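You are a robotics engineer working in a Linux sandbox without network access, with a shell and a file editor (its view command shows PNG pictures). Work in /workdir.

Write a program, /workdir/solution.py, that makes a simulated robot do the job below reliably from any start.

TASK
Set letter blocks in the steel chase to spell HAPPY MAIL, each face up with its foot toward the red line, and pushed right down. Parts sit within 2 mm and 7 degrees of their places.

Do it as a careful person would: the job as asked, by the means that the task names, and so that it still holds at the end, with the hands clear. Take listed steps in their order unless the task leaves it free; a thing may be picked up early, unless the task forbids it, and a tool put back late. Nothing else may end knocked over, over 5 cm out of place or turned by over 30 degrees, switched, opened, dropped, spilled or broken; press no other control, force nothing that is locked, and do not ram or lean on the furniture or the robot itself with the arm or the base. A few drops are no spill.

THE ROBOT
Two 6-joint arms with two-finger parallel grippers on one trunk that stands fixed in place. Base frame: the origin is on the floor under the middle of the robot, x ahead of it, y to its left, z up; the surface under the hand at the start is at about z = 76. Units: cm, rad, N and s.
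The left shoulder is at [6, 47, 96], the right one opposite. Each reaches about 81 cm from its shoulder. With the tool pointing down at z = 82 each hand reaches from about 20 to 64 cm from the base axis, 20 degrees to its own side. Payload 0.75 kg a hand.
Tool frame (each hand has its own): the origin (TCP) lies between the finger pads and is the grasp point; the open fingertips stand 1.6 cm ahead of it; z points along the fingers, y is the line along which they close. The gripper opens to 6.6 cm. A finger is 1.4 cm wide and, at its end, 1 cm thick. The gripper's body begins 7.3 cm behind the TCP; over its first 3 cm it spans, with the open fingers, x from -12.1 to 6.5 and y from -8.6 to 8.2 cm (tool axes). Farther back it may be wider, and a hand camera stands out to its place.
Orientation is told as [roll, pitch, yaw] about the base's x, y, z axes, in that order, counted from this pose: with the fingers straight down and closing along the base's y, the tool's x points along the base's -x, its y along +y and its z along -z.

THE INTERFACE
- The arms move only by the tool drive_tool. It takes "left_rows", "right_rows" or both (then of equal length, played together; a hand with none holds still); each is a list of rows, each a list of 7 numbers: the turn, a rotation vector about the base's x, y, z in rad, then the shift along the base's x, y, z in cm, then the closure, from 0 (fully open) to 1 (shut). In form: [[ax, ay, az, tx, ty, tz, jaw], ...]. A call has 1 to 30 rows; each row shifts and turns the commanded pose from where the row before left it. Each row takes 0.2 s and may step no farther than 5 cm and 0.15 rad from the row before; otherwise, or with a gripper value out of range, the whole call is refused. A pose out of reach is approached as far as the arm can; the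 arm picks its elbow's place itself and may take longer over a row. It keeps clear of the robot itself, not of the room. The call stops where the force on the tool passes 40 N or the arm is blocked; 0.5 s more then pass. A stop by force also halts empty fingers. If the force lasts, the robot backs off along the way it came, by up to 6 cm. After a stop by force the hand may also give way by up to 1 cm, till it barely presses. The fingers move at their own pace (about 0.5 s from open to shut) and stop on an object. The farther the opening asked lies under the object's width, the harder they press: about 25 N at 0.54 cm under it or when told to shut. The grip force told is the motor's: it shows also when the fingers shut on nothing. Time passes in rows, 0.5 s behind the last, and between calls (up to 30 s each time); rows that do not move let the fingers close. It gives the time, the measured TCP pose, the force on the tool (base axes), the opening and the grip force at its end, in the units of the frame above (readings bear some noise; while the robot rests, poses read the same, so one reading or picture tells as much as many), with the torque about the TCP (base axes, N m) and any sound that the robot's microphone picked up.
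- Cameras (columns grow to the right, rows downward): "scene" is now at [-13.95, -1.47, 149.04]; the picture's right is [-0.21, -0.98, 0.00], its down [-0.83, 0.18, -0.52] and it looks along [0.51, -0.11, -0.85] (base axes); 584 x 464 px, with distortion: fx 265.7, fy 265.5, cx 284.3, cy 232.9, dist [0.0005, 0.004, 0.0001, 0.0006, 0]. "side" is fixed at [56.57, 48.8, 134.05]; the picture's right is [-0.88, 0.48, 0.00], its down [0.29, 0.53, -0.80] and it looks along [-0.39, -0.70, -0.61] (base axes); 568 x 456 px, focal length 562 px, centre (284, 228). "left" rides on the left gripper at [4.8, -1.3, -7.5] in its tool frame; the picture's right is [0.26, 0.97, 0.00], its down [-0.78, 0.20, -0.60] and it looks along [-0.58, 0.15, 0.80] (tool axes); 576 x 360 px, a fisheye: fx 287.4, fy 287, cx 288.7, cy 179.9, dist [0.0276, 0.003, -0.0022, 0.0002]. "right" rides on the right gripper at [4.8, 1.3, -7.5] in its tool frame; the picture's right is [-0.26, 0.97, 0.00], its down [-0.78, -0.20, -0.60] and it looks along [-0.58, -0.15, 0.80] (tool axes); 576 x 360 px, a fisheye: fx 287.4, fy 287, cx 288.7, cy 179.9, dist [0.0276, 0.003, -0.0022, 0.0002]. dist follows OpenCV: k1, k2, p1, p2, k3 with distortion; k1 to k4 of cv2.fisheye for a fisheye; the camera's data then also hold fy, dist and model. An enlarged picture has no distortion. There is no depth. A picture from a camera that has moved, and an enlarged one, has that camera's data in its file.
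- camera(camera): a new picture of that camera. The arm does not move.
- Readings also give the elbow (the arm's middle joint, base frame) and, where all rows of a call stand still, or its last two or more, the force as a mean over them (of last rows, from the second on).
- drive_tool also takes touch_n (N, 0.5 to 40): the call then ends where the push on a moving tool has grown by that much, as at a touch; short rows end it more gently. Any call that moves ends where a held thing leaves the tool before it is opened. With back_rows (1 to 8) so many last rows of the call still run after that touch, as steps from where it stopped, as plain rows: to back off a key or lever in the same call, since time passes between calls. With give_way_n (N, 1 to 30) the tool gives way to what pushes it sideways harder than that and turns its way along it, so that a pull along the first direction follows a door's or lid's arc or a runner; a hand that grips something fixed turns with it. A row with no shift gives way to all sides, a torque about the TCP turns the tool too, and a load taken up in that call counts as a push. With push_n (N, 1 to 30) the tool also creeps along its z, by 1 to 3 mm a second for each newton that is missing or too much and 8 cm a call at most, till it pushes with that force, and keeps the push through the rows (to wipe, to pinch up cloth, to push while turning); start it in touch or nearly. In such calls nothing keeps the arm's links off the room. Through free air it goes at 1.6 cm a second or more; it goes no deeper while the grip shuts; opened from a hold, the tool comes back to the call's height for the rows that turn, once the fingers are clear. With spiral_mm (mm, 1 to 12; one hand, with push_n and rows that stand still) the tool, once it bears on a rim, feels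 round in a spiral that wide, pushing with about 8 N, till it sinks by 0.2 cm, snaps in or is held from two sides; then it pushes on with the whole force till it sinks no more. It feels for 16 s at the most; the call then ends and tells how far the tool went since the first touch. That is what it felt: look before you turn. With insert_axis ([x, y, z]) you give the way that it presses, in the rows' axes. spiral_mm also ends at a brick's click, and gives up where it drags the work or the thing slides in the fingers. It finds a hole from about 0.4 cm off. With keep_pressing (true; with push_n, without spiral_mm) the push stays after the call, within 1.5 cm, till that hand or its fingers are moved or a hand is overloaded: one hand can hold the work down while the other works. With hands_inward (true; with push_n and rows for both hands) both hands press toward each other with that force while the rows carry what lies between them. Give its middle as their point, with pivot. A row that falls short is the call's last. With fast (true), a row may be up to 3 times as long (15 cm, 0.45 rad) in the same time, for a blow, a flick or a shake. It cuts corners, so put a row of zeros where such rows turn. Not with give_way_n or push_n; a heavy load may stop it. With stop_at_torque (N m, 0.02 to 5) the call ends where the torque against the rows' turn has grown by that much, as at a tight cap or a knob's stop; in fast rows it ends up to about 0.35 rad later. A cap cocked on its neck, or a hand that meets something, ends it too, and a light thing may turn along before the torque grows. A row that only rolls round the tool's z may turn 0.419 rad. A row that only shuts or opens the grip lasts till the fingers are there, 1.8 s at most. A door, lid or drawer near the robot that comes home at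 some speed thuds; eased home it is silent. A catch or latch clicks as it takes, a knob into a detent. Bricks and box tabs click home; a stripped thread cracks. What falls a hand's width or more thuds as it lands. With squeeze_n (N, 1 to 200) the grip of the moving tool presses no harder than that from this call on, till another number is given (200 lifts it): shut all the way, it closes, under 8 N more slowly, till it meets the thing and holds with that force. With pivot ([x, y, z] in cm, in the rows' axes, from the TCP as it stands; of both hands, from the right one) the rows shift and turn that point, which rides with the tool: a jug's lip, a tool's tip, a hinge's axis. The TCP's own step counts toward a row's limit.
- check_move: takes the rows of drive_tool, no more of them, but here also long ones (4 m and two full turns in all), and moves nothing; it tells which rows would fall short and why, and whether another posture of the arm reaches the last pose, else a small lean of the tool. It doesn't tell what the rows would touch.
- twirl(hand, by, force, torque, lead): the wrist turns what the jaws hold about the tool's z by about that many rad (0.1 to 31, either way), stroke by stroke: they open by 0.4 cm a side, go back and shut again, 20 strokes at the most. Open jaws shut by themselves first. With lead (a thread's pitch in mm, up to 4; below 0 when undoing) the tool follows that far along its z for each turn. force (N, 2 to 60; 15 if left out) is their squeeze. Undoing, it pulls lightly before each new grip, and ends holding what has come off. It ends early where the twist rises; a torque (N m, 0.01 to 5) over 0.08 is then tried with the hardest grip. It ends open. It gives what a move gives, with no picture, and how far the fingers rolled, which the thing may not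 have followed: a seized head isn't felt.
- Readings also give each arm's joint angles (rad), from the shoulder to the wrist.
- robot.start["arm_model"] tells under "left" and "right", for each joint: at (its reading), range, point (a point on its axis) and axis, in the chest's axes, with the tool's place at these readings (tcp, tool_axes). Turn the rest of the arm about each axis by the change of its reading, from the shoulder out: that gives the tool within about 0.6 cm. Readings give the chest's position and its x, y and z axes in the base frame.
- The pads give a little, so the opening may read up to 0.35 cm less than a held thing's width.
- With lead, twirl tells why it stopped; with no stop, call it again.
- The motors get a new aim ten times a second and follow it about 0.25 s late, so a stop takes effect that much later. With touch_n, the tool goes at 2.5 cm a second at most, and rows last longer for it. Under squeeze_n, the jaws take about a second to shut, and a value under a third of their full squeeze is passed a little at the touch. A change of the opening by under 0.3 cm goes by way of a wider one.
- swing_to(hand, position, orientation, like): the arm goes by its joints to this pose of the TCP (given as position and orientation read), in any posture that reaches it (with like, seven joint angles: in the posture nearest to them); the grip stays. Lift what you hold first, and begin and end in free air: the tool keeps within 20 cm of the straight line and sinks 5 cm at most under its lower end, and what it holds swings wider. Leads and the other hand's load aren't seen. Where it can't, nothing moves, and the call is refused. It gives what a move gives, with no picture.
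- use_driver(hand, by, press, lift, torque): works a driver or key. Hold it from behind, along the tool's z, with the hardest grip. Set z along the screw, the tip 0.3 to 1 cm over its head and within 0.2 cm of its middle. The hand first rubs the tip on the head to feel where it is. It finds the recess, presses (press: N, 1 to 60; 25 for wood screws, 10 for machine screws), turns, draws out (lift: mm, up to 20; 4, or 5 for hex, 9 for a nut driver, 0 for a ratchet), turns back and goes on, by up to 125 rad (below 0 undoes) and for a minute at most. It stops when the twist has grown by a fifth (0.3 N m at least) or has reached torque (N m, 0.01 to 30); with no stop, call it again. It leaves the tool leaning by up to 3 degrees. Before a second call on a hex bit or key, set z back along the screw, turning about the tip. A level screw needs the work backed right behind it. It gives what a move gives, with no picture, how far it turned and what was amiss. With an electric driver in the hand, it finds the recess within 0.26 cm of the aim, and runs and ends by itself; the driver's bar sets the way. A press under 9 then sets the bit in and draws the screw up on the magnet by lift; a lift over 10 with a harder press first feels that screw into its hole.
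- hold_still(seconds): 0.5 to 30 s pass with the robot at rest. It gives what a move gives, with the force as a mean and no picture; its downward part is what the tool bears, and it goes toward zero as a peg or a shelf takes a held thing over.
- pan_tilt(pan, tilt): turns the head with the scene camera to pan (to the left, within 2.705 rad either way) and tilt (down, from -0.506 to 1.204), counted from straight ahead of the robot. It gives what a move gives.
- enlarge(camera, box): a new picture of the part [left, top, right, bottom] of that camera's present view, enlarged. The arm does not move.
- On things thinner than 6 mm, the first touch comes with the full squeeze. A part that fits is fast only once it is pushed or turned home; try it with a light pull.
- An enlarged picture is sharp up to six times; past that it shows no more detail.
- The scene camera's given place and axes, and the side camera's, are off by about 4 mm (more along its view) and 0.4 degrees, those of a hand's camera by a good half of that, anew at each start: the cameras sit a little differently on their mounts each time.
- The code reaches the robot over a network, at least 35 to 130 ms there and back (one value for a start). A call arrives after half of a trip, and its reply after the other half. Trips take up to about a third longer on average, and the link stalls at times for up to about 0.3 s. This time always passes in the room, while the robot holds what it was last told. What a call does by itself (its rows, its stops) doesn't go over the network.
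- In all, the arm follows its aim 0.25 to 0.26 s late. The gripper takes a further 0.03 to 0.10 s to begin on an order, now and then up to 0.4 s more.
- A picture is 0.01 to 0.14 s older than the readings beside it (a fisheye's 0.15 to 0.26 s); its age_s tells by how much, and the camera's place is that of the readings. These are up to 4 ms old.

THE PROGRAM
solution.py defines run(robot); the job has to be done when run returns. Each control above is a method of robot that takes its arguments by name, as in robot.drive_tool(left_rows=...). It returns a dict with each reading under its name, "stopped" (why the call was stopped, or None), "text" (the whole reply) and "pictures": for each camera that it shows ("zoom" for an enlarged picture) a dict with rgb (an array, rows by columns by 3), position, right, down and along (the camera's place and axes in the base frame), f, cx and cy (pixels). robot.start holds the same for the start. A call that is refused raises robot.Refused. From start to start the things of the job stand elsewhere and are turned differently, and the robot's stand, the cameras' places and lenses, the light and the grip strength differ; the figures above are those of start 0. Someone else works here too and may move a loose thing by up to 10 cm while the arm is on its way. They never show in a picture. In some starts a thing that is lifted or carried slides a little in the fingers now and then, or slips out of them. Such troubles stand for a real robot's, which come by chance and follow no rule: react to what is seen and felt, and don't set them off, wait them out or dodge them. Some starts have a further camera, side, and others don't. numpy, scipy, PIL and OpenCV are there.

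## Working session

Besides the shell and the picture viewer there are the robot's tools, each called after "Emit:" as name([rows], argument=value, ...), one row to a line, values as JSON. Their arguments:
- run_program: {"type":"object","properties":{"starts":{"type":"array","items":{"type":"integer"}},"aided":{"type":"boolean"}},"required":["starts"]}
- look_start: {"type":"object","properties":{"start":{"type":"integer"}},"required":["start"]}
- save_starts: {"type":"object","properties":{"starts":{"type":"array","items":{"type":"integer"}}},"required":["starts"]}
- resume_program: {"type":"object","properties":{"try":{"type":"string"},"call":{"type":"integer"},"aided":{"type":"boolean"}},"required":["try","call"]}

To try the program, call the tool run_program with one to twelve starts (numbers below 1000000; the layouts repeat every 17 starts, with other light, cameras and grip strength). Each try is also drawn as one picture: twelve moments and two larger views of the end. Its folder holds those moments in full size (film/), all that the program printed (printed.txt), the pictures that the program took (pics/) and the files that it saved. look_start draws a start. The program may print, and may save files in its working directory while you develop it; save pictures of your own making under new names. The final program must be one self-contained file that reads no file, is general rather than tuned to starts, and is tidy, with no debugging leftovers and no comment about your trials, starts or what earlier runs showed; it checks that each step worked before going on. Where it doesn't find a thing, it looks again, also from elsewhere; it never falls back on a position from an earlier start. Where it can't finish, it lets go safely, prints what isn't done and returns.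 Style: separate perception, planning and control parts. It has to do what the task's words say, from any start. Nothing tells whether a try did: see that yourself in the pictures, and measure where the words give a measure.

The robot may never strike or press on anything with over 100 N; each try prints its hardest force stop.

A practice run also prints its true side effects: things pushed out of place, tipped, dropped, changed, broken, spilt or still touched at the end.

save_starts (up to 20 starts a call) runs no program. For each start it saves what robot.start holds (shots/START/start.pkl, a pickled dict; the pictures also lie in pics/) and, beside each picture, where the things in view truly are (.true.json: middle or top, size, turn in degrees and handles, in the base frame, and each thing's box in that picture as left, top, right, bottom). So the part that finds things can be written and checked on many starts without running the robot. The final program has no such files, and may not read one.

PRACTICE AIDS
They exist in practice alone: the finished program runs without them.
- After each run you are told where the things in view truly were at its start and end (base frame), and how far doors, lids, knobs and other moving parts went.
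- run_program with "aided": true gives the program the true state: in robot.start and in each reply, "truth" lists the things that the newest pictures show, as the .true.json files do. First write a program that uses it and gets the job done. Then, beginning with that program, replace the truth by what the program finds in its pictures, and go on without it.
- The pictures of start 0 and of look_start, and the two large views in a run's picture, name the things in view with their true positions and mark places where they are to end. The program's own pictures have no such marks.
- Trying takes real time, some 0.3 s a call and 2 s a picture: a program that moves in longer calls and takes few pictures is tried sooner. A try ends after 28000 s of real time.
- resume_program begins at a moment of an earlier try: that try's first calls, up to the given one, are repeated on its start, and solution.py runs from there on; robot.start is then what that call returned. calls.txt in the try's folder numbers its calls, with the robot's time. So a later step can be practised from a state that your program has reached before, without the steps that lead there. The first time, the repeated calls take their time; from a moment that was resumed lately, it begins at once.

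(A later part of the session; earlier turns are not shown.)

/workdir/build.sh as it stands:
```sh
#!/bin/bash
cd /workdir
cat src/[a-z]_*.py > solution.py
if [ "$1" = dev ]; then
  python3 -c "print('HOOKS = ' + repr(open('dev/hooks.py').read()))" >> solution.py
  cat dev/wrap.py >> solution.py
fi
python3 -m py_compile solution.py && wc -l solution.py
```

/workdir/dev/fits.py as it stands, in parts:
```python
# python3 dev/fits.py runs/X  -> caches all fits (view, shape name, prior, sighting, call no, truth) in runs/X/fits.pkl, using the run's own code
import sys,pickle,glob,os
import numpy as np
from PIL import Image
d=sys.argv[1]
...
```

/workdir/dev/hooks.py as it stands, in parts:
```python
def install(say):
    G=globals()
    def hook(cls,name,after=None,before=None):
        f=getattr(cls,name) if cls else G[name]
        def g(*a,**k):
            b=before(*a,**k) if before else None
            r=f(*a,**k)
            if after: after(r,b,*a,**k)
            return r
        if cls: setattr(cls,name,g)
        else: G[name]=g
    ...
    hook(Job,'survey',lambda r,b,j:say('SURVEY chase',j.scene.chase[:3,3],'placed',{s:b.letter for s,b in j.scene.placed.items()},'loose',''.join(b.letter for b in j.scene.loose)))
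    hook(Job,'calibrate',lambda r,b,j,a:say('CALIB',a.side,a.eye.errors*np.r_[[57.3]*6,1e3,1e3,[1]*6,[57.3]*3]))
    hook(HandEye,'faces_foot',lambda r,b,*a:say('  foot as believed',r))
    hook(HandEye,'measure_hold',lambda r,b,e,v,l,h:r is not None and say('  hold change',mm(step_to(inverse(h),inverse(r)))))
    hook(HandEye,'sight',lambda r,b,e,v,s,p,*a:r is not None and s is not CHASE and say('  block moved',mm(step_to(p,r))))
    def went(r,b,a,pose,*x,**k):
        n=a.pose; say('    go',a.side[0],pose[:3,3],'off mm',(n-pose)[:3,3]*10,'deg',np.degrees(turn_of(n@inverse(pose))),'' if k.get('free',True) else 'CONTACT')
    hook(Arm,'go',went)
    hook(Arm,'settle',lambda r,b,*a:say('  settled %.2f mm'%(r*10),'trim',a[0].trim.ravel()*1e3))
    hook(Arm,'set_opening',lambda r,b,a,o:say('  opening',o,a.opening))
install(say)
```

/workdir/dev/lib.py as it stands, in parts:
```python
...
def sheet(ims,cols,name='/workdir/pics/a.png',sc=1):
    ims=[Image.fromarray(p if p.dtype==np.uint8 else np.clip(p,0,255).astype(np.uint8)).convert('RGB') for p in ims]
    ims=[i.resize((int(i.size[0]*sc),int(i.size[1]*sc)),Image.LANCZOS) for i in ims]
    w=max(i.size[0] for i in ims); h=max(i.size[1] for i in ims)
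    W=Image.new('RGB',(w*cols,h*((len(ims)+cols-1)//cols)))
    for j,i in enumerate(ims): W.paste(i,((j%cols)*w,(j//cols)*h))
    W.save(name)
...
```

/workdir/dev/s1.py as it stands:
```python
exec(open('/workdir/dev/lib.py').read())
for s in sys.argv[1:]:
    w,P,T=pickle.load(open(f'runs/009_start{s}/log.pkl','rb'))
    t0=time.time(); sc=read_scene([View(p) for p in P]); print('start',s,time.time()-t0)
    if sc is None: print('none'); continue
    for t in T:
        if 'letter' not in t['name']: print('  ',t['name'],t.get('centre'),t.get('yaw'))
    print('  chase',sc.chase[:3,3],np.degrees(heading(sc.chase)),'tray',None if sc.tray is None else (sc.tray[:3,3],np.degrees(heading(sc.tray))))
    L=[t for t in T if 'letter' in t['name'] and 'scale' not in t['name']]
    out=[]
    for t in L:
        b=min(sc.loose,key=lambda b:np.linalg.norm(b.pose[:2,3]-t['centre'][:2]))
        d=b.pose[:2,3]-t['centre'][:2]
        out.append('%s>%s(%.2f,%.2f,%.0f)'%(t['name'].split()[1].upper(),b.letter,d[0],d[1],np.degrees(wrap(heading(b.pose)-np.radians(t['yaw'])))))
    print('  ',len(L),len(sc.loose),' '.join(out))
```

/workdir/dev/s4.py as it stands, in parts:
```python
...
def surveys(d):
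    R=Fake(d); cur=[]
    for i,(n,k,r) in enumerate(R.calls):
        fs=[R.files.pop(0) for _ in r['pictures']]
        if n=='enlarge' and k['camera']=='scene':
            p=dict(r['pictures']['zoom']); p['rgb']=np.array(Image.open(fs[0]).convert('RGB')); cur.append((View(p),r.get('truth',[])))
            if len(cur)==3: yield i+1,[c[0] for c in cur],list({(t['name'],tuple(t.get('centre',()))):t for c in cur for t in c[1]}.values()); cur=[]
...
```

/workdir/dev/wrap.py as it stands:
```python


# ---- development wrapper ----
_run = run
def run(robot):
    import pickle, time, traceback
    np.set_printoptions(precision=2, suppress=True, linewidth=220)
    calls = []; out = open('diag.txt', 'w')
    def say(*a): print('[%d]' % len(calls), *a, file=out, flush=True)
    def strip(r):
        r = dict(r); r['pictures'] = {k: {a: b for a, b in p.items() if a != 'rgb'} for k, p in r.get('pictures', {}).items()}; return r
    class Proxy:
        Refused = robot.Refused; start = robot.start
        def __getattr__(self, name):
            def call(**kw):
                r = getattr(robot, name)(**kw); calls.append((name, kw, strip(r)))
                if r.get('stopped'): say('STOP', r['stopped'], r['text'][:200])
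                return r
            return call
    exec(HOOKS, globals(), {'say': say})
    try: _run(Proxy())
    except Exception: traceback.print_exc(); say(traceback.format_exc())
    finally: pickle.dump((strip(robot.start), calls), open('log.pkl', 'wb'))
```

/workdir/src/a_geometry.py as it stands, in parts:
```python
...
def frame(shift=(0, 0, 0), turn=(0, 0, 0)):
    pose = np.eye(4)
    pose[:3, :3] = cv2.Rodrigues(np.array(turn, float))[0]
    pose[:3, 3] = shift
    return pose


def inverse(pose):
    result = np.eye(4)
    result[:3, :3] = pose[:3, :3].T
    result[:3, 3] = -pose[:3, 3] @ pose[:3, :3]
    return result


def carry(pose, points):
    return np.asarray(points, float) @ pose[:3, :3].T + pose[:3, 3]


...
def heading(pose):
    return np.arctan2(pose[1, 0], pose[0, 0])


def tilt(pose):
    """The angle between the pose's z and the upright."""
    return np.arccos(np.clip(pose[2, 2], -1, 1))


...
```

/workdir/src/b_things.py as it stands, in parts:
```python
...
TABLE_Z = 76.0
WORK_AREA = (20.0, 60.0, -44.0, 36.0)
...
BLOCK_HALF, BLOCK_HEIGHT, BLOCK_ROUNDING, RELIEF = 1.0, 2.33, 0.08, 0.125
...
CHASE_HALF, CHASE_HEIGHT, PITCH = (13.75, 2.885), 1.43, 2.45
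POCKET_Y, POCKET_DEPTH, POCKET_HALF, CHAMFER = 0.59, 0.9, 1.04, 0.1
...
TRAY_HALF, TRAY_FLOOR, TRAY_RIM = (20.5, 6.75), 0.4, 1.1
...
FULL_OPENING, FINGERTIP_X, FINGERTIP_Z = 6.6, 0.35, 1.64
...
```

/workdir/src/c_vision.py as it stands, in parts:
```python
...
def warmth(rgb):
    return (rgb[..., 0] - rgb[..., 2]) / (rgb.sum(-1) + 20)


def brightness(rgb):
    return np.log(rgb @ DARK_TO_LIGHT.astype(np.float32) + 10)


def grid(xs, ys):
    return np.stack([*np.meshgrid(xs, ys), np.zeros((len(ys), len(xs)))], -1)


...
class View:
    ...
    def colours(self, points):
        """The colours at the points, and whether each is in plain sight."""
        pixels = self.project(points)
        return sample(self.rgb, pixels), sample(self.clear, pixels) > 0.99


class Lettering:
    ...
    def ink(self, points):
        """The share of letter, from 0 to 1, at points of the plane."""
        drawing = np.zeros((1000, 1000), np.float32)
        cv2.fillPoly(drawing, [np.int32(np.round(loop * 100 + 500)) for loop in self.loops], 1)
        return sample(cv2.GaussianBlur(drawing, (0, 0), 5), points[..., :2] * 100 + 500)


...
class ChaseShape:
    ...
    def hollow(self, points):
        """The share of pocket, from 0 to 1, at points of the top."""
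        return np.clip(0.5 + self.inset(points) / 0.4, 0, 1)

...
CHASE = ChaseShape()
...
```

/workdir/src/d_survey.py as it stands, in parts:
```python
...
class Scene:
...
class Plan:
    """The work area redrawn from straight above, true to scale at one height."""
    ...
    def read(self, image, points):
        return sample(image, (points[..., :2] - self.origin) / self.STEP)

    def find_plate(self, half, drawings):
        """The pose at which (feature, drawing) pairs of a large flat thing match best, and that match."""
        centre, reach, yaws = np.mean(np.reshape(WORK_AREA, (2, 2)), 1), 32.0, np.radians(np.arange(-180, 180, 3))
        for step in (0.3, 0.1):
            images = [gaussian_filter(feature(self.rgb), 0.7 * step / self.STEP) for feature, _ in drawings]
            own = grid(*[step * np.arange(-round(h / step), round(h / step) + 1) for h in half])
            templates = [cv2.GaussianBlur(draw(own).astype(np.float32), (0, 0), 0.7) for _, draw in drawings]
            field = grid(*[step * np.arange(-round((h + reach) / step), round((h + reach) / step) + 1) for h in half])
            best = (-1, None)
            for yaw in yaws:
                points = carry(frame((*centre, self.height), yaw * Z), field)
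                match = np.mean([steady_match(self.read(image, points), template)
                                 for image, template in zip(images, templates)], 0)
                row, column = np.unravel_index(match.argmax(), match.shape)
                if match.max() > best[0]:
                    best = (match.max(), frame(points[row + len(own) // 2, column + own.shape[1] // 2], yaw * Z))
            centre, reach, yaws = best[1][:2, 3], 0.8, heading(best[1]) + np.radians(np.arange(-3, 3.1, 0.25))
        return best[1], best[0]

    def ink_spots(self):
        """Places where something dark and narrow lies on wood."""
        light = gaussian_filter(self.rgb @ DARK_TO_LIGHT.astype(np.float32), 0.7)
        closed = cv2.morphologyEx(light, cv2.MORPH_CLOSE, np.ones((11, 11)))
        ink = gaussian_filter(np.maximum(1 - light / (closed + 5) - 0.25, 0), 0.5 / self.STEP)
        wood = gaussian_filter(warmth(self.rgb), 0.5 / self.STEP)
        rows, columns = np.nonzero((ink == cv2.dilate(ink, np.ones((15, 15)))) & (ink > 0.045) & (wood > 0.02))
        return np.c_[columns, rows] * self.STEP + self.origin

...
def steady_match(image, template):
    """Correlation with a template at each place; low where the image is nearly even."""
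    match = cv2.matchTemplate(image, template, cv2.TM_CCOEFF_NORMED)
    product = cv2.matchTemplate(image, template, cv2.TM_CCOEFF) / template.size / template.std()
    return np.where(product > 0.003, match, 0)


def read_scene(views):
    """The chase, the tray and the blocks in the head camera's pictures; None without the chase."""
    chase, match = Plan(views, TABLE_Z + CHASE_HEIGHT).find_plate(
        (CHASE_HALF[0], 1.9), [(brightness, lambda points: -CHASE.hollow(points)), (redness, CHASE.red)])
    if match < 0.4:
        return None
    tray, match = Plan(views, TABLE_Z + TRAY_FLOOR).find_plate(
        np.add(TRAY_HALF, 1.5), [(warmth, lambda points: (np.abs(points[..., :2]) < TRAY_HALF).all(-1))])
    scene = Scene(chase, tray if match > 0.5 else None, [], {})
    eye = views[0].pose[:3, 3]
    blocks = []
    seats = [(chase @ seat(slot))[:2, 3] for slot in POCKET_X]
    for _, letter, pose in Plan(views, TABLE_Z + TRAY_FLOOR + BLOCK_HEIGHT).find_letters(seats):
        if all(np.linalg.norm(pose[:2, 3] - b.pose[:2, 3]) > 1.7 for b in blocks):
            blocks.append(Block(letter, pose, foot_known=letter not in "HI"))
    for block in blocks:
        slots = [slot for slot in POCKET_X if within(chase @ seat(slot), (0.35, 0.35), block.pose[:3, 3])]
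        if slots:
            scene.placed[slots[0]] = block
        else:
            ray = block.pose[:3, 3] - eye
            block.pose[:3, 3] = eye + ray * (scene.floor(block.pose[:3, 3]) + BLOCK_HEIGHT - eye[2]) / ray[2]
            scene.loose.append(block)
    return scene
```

```bash
cd /workdir; grep SURVEY runs/012_*/diag.txt | cut -c1-120; cat > dev/s5.py <<'E'
__name__='x'; exec(open('/workdir/dev/s4.py').read())
ims=[]
for d,k in (('runs/012_start0',379),('runs/012_start5',338),('runs/012_start14',221)):
    for i,V,T in surveys(d):
        if i!=k: continue
        sc=read_scene(V); print(i,sc.chase[:3,3],[t['centre'] for t in T if 'chase' in t['name']],V[0].rgb.shape,V[0].focal)
        P=Plan(V,TABLE_Z+CHASE_HEIGHT)
        pts=carry(sc.chase,grid(np.arange(-16,16,.02),np.arange(5,-4,-.02)))
        im=np.zeros(pts.shape,np.float32)
        for v in V:
            c,sh=v.colours(carry(inverse(v.pose),pts)); im[sh]=c[sh]
        im=im.clip(0,255).astype(np.uint8)
        for p in np.vstack([CHASE.walls,CHASE.line_ends[0],CHASE.rim[0],CHASE.print.outline]): cv2.circle(im,(int((p[0]+16)*50),int((5-p[1])*50)),1,(0,255,0),-1)
        ims.append(im)
sheet(ims,1)
E
python3 dev/s5.py
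```

```text
runs/012_start0/diag.txt:[7] SURVEY chase [29.3 -9.7 77.4] placed {} loose YITOLMPAEAHSPR
runs/012_start0/diag.txt:[276] SURVEY chase [29.3 -9.4 77.4] placed {4: 'Y', 6: 'M', 7: 'A', 1: 'A', 2: 'P', 3: 'P'} loo
runs/012_start0/diag.txt:[379] SURVEY chase [29.3 -9.4 77.4] placed {8: 'I', 6: 'M', 4: 'Y', 7: 'A', 1: 'A', 3: 'P', 2: 
runs/012_start0/diag.txt:[384] SURVEY chase [29.3 -9.4 77.4] placed {8: 'I', 6: 'M', 4: 'Y', 7: 'A', 1: 'A', 3: 'P', 2: 
runs/012_start14/diag.txt:[7] SURVEY chase [29.3 -8.6 77.4] placed {} loose ITYOHMLAAPPESR
runs/012_start14/diag.txt:[135] SURVEY chase [29.3 -8.6 77.4] placed {0: 'H'} loose ITOYLMAPPESR
runs/012_start14/diag.txt:[148] SURVEY chase [29.3 -8.6 77.4] placed {0: 'H'} loose TIOAYMLPPESR
runs/012_start14/diag.txt:[221] SURVEY chase [29.3 -8.5 77.4] placed {1: 'A', 0: 'H'} loose ITYOLMPESRP
runs/012_start5/diag.txt:[7] SURVEY chase [35.   0.3 77.4] placed {} loose ILYOPTAAPMRESH
runs/012_start5/diag.txt:[249] SURVEY chase [35.   0.1 77.4] placed {0: 'H', 3: 'P', 1: 'A', 4: 'Y', 2: 'P'} loose ILOAT
runs/012_start5/diag.txt:[338] SURVEY chase [35.   0.1 77.4] placed {0: 'H', 3: 'P', 1: 'A', 4: 'Y', 2: 'P', 6: 'M'} loo
runs/012_start5/diag.txt:[349] SURVEY chase [35.   0.1 77.4] placed {0: 'H', 3: 'P', 1: 'A', 4: 'Y', 2: 'P', 6: 'M'} loo
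379 [29.2  -9.3  77.43] [[29.1, -9.1, 76.7]] (462, 584, 3) [1264.1 1264.1]
338 [35.    0.1  77.43] [] (462, 584, 3) [1262.1 1262.1]
221 [29.3  -8.5  77.43] [] (462, 584, 3) [1263. 1263.]
```

View /workdir/pics/a.png

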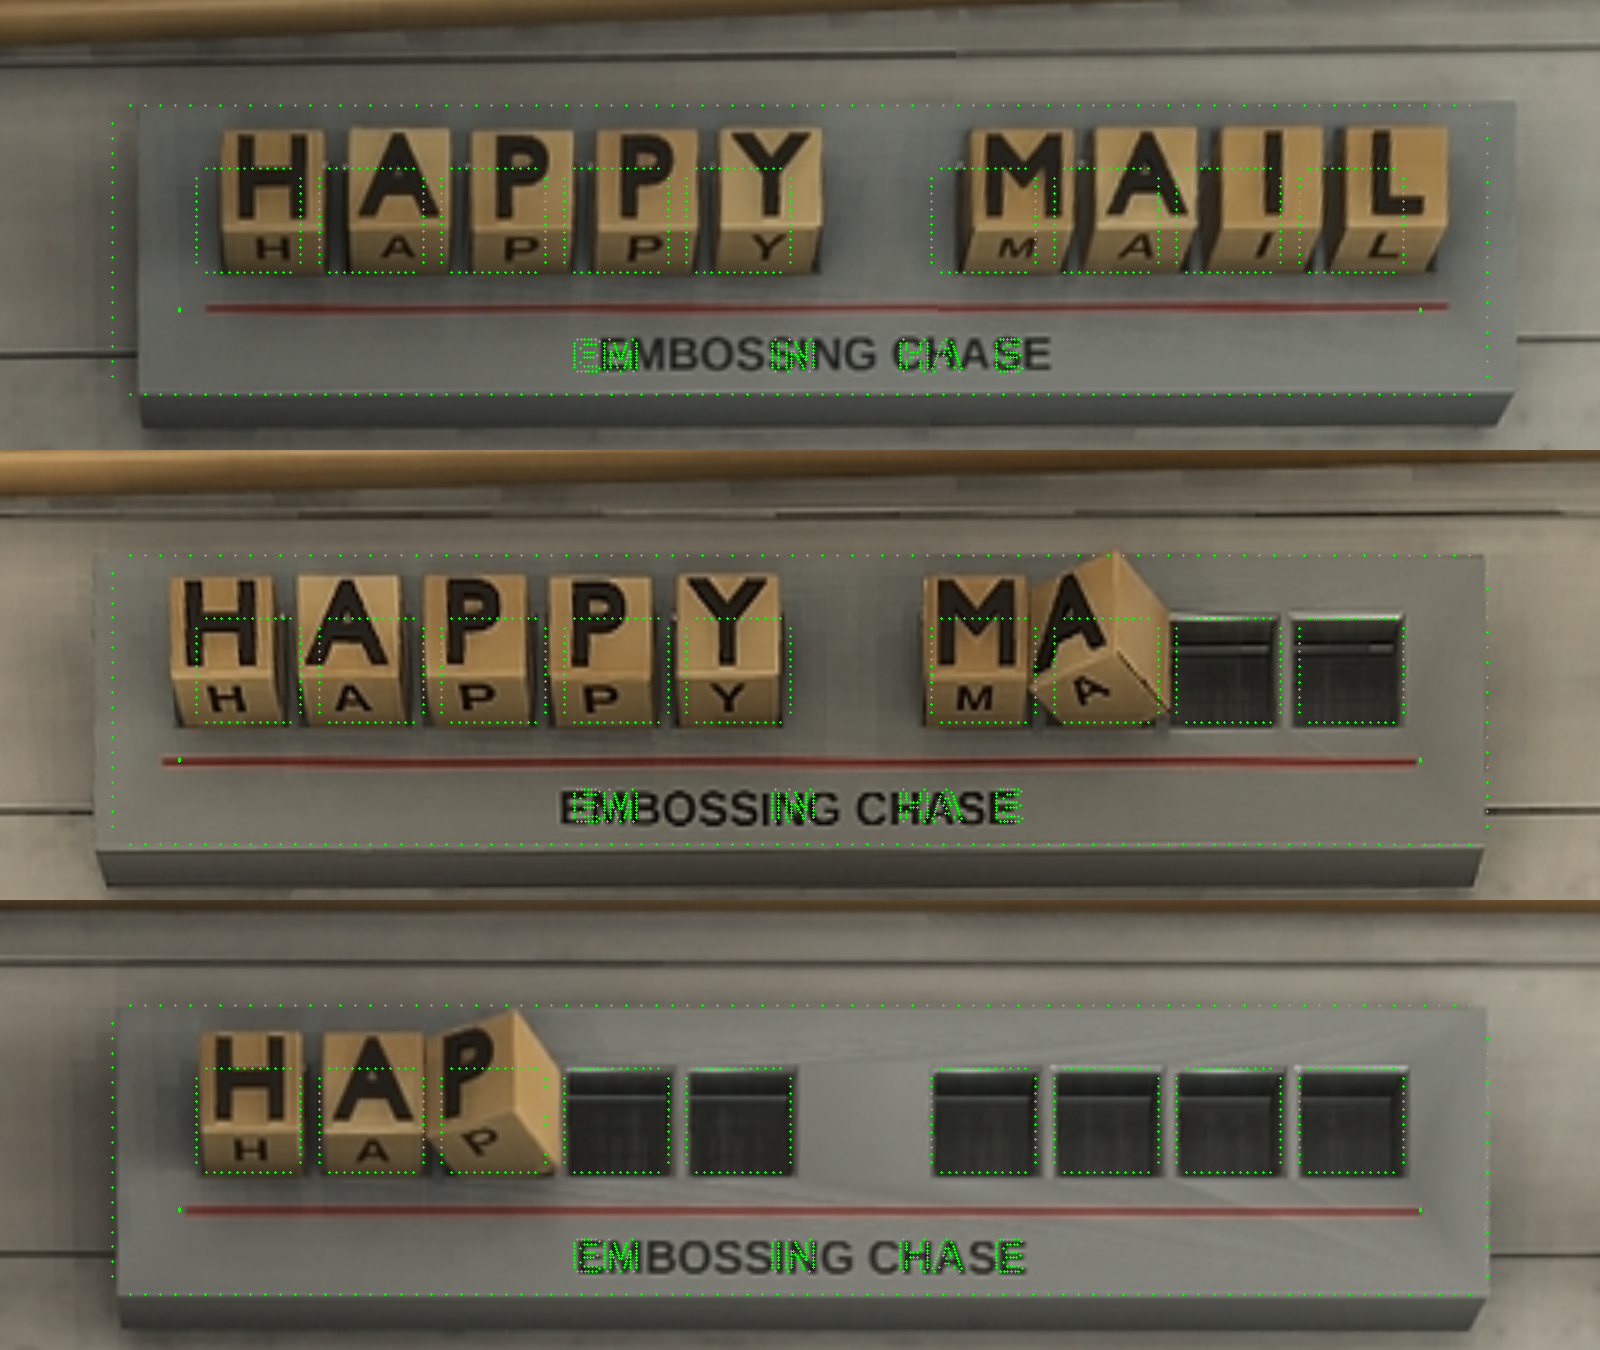

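```bash
cd /workdir; python3 - <<'E'
p='src/d_survey.py'; s=open(p).read()
old=s[s.index("    def find_plate("):s.index("    def ink_spots")]
s=s.replace(old,'''    def find_plate(self, half, drawings, near=None):
        """The pose at which (feature, drawing) pairs of a large flat thing match best, and that match."""
        if near is None:
            step, centre, reach, yaws = 0.3, np.mean(np.reshape(WORK_AREA, (2, 2)), 1), 32.0, np.arange(-180, 180, 3)
        else:
            step, centre, reach, yaws = 0.08, near[:2, 3], 1.0, np.degrees(heading(near)) + np.arange(-3, 3.1, 0.25)
        images = [gaussian_filter(feature(self.rgb), 0.7 * step / self.STEP) for feature, _ in drawings]
        own = grid(*[step * np.arange(-round(h / step), round(h / step) + 1) for h in half])
        templates = [cv2.GaussianBlur(draw(own).astype(np.float32), (0, 0), 0.7) for _, draw in drawings]
        field = grid(*[step * np.arange(-round((h + reach) / step), round((h + reach) / step) + 1) for h in half])
        best = (None, -1)
        for yaw in np.radians(yaws):
            points = carry(frame((*centre, self.height), yaw * Z), field)
            match = np.mean([steady_match(self.read(image, points), template)
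                             for image, template in zip(images, templates)], 0)
            row, column = np.unravel_index(match.argmax(), match.shape)
            if match.max() > best[1]:
                best = (frame(points[row + len(own) // 2, column + own.shape[1] // 2], yaw * Z), match.max())
        return best

    def find_chase(self):
        def bare_steel(rgb):
            return brightness(rgb) - 4 * warmth(rgb)

        pockets, line = (bare_steel, lambda points: -CHASE.hollow(points)), (redness, CHASE.red)
        rough, match = self.find_plate((CHASE_HALF[0], 1.9), [pockets, line])
        lettering = (brightness, lambda points: -CHASE.print.ink(points))
        return self.find_plate(CHASE_HALF, [lettering, line], rough)[0] if match > 0.4 else None

    def find_tray(self):
        half, board = np.add(TRAY_HALF, 1.5), (warmth, lambda points: (np.abs(points[..., :2]) < TRAY_HALF).all(-1))
        tray, match = self.find_plate(half, [board], self.find_plate(half, [board])[0])
        return tray if match > 0.5 else None

''')
old=s[s.index("    chase, match = Plan(views"):s.index("    eye = views[0]")]
s=s.replace(old,'''    chase = Plan(views, TABLE_Z + CHASE_HEIGHT).find_chase()
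    if chase is None:
        return None
    scene = Scene(chase, Plan(views, TABLE_Z + TRAY_FLOOR).find_tray(), [], {})
''')
open(p,'w').write(s)
E
cat >> dev/s4.py <<'E'
E
sed -i 's/^if __name__==.__main__.:/fp=Plan.find_plate\ndef fp2(*a):\n    r=fp(*a); print("   m %.2f"%r[1],r[0][:2,3],end=""); return r\nPlan.find_plate=fp2\nif __name__=="__main__":/' dev/s4.py
python3 dev/s4.py runs/012_start0 runs/012_start5 runs/012_start14 | sed 's/array//g; s/[(),:]//g' | cut -c1-330; python3 dev/s1.py 17 19 21 22 23 25 | cut -c1-260
```

```text
   m 0.92 [29.2 -9.7]   m 0.48 [29.28 -9.7 ]   m 0.92 [41.65 -6.92]   m 0.90 [41.57 -6.84]runs/012_start0 7 placed {} loose YOMITLPEASAPHR
   m 0.86 [29.2 -9.7]   m 0.49 [29.28 -9.86]   m 0.93 [41.65 -6.92]   m 0.91 [41.57 -6.84]runs/012_start0 276 placed {0 'H' [-0.08 -0.  ] 1 'A' [-0.05  0.02] 2 'P' [-0.06 -0.  ] 3 'P' [-0.04 -0.  ] 4 'Y' [-0.08  0.04] 6 'M' [-0.02  0.  ] 7 'A' [-0.04  0.04]} loose TOILESR
   m 0.88 [29.2 -9.7]   m 0.49 [29.28 -9.86]   m 0.93 [41.65 -6.92]   m 0.91 [41.57 -6.84]runs/012_start0 379 placed {0 'H' [-0.08 -0.  ] 1 'A' [-0.05  0.02] 2 'P' [-0.06 -0.  ] 3 'P' [-0.04 -0.  ] 4 'Y' [-0.08  0.04] 6 'M' [-0.02  0.  ] 7 'A' [-0.04  0.04] 8 'I' [-0.    0.08] 9 'L' [-0.    0.08]} loose OTESR
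   m 0.88 [29.2 -9.7]   m 0.49 [29.28 -9.86]   m 0.93 [41.65 -6.92]   m 0.91 [41.57 -6.84]runs/012_start0 384 placed {0 'H' [-0.08 -0.  ] 1 'A' [-0.05  0.02] 2 'P' [-0.06 -0.  ] 3 'P' [-0.04 -0.  ] 4 'Y' [-0.08  0.04] 6 'M' [-0.02  0.  ] 7 'A' [-0.04  0.04] 8 'I' [-0.    0.08] 9 'L' [-0.    0.08]} loose OTESR
   m 0.92 [34.9  0.2]   m 0.51 [34.98  0.28]   m 0.88 [47.5  3.2]   m 0.81 [47.42  3.28]runs/012_start5 7 placed {} loose IOLYTPPAMAHRES
   m 0.87 [34.9  0.2]   m 0.52 [34.98  0.28]   m 0.88 [47.5  3.2]   m 0.82 [47.42  3.28]runs/012_start5 249 placed {0 'H' [-0.18  0.09] 1 'A' [-0.15  0.07] 2 'P' [-0.08  0.1 ] 3 'P' [-0.08  0.04] 4 'Y' [-0.02  0.1 ]} loose ILOTAMRES
   m 0.84 [34.9  0.5]   m 0.53 [34.98  0.34]   m 0.89 [47.5  3.2]   m 0.82 [47.42  3.28]runs/012_start5 338 placed {0 'H' [-0.12  0.08] 1 'A' [-0.09  0.08] 2 'P' [-0.04  0.08] 3 'P' [-0.03  0.04] 4 'Y' [0.04 0.1 ] 6 'M' [0.04 0.08]} loose ILOTRESA
     letter a block [34.8 -5.1 78.0] -90.0 34 nearest A [35.   -5.15 79.76]
   m 0.84 [34.9  0.5]   m 0.53 [34.98  0.34]   m 0.89 [47.5  3.2]   m 0.82 [47.42  3.28]runs/012_start5 349 placed {0 'H' [-0.12  0.08] 1 'A' [-0.09  0.08] 2 'P' [-0.04  0.08] 3 'P' [-0.03  0.04] 4 'Y' [0.04 0.1 ] 6 'M' [0.04 0.08]} loose ILOTRESA
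     letter a block [34.8 -5.1 78.0] -90.0 34 nearest A [35.   -5.15 79.76]
   m 0.93 [29.2 -8.5]   m 0.48 [29.28 -8.58]   m 0.94 [41.8 -8.5]   m 0.91 [41.8  -8.58]runs/012_start14 7 placed {} loose TAYIOAHLMEPPSR
   m 0.91 [29.2 -8.5]   m 0.48 [29.28 -8.58]   m 0.95 [41.8 -8.5]   m 0.91 [41.8  -8.58]runs/012_start14 135 placed {0 'H' [-0.04  0.  ]} loose TAYIOLEMPPSR
     letter a block [44.5 4.7 77.4] 98.0 90 nearest I [44.28  2.28 78.73]
   m 0.91 [29.2 -8.5]   m 0.48 [29.28 -8.58]   m 0.95 [41.8 -8.5]   m 0.91 [41.8  -8.58]runs/012_start14 148 placed {0 'H' [-0.04  0.  ]} loose TYOIALEMPPSR
     letter a block [44.5 4.7 77.4] 6.0 90 nearest I [44.28  2.28 78.73]
   m 0.88 [29.2 -8.5]   m 0.49 [29.28 -8.58]   m 0.95 [41.8 -8.5]   m 0.91 [41.8  -8.58]runs/012_start14 221 placed {0 'H' [-0.04  0.  ] 1 'A' [-0.05  0.01]} loose TYIOLMEPSRP
     letter p block [29.8 -2.7 78.1] -90.0 26 nearest P [29.44 -1.81 79.76]
     letter a block [44.5 4.7 77.4] -161.0 90 nearest I [44.28  2.28 78.73]
start 17 6.8259875774383545
   black card strip [57.3, -37.5, 76.0] None
   patterned paper strip [59.8, -45.2, 76.1] None
   card scrap [54.5, -23.5, 76.0] -76.0
   steel chase [29.2, -9.0, 76.7] -90.0
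  chase [29.96  -9.479 77.43 ] -89.75 tray (array([42.236, -6.506, 76.4  ]), np.float64(92.0))
   12 14 H>H(0.76,-0.40,-180) A>A(0.72,-0.44,1) P>P(0.62,-0.36,1) P>P(0.78,-0.40,1) Y>Y(0.72,-0.44,-0) M>M(0.88,-0.54,-1) A>A(0.66,-0.32,1) I>I(0.66,-0.32,-0) L>L(0.66,-0.38,1) T>T(0.86,-0.42,1) E>E(0.72,-0.40,0) R>R(0.76,-0.46,-1)
start 19 7.293849945068359
   black card strip [62.3, -32.5, 76.0] None
   patterned paper strip [64.9, -40.2, 76.1] None
  chase [34.46  -3.179 77.43 ] -89.75 tray (array([46.9, -3.1, 76.4]), np.float64(-90.0))
   10 14 H>H(0.10,0.92,-1) A>A(0.14,0.98,0) P>P(0.14,0.88,0) P>P(0.14,1.02,1) Y>Y(0.14,0.96,-1) M>M(0.18,0.93,0) A>A(0.06,0.86,2) I>I(0.08,0.92,-1) L>L(0.12,0.86,1) T>T(0.14,1.02,1)
start 21 7.927597761154175
   black card strip [57.3, -37.5, 76.0] None
   patterned paper strip [59.8, -45.2, 76.1] None
   card scrap [54.5, -23.5, 76.0] -76.0
  chase [28.68 -8.5  77.43] -90.0 tray (array([41.12, -8.42, 76.4 ]), np.float64(90.0))
   12 14 H>H(-0.64,0.62,1) A>A(-0.62,0.66,0) P>P(-0.62,0.56,-1) P>P(-0.66,0.70,1) Y>Y(-0.62,0.64,1) M>M(-0.53,0.66,0) A>A(-0.64,0.60,1) I>I(-0.66,0.60,-180) L>L(-0.64,0.60,1) T>T(-0.66,0.70,1) E>E(-0.62,0.60,-0) R>R(-0.66,0.68,0)
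start 22 8.129894733428955
   patterned paper strip [64.9, -35.2, 76.1] None
   black card strip [62.3, -27.5, 76.0] None
  chase [34.82  1.1  77.43] -89.75 tray (array([47.038,  4.176, 76.4  ]), np.float64(-88.75))
   10 14 H>H(0.62,0.12,-180) A>A(0.66,0.10,1) P>P(0.56,0.08,0) P>P(0.70,0.16,0) Y>Y(0.62,0.16,0) M>M(0.60,0.04,0) A>A(0.58,0.18,1) I>I(0.68,0.22,179) L>L(0.62,0.10,-1) O>O(0.64,0.12,88)
start 23 7.467568874359131
   black card strip [57.3, -37.5, 76.0] None
   patterned paper strip [59.8, -45.2, 76.1] None
   card scrap [54.5, -23.5, 76.0] -76.0
  chase [29.12 -7.82 77.43] -89.75 tray (array([41.8 , -7.68, 76.4 ]), np.float64(-89.75))
   12 14 H>H(-0.22,1.26,-1) A>A(-0.14,1.32,0) P>P(-0.20,1.18,1) P>P(-0.18,1.36,1) Y>Y(-0.18,1.26,1) M>M(-0.11,1.43,0) A>A(-0.24,1.20,0) I>I(-0.26,1.22,-180) L>L(-0.14,1.12,-1) T>T(-0.18,1.40,-0) E>E(-0.18,1.22,2) R>R(-0.22,1.34,0)
start 25 7.45502781867981
   patterned paper strip [59.9, -35.2, 76.1] None
   black card strip [57.3, -27.5, 76.0] None
   gift tag [55.0, 18.0, 76.0] 12.0
  chase [29.66  1.48 77.43] -90.0 tray (array([42.239,  1.559, 76.4  ]), np.float64(-89.75))
   11 14 H>H(0.46,0.52,179) A>A(0.46,0.54,0) P>P(0.44,0.52,0) P>P(0.50,0.54,-1) Y>Y(0.42,0.52,0) M>M(0.42,0.53,0) A>A(0.46,0.56,0) I>I(0.48,0.56,179) L>L(0.44,0.54,0) T>T(0.50,0.50,1) O>O(0.42,0.52,103)
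```

```bash
cd /workdir; python3 - <<'E'
p='dev/hooks.py'; s=open(p).read()
s=s.replace("""    hook(Arm,'settle',lambda r,b,*a:say('  settled %.2f mm'%(r*10),'trim',a[0].trim.ravel()*1e3))
""","""    hook(Arm,'settle',lambda r,b,a,p,*x,**k:say('  settled',(a.pose-p)[:3,3]*10))
    def checked(r,b,j,a,block):
        h=inverse(j.scene.chase)@a.held; c=carry(h,-BLOCK_HEIGHT*Z); say('  HELD',block.letter,'foot mm',np.array([(c[0]%PITCH-PITCH/2),c[1]-POCKET_Y,c[2]])*10,'tilt %.1f'%np.degrees(tilt(h)),'depth %.2f'%-carry(a.hold,[FINGERTIP_X,0,FINGERTIP_Z])[2])
    hook(Job,'check_hold',checked)
    hook(Job,'let_go',before=lambda *a:say('LET GO',sys.exc_info()[1]))
    hook(Job,'survey',before=lambda *a:say('survey...'))
""").replace("    G=globals()\n","    import sys\n    G=globals(); G['sys']=sys; G['print']=(lambda p:lambda *a,**k:(p(*a,**k),k or say('PRINT',*a)))(print)\n")
open(p,'w').write(s)
E
./build.sh dev
```

```text
1383 solution.py
```

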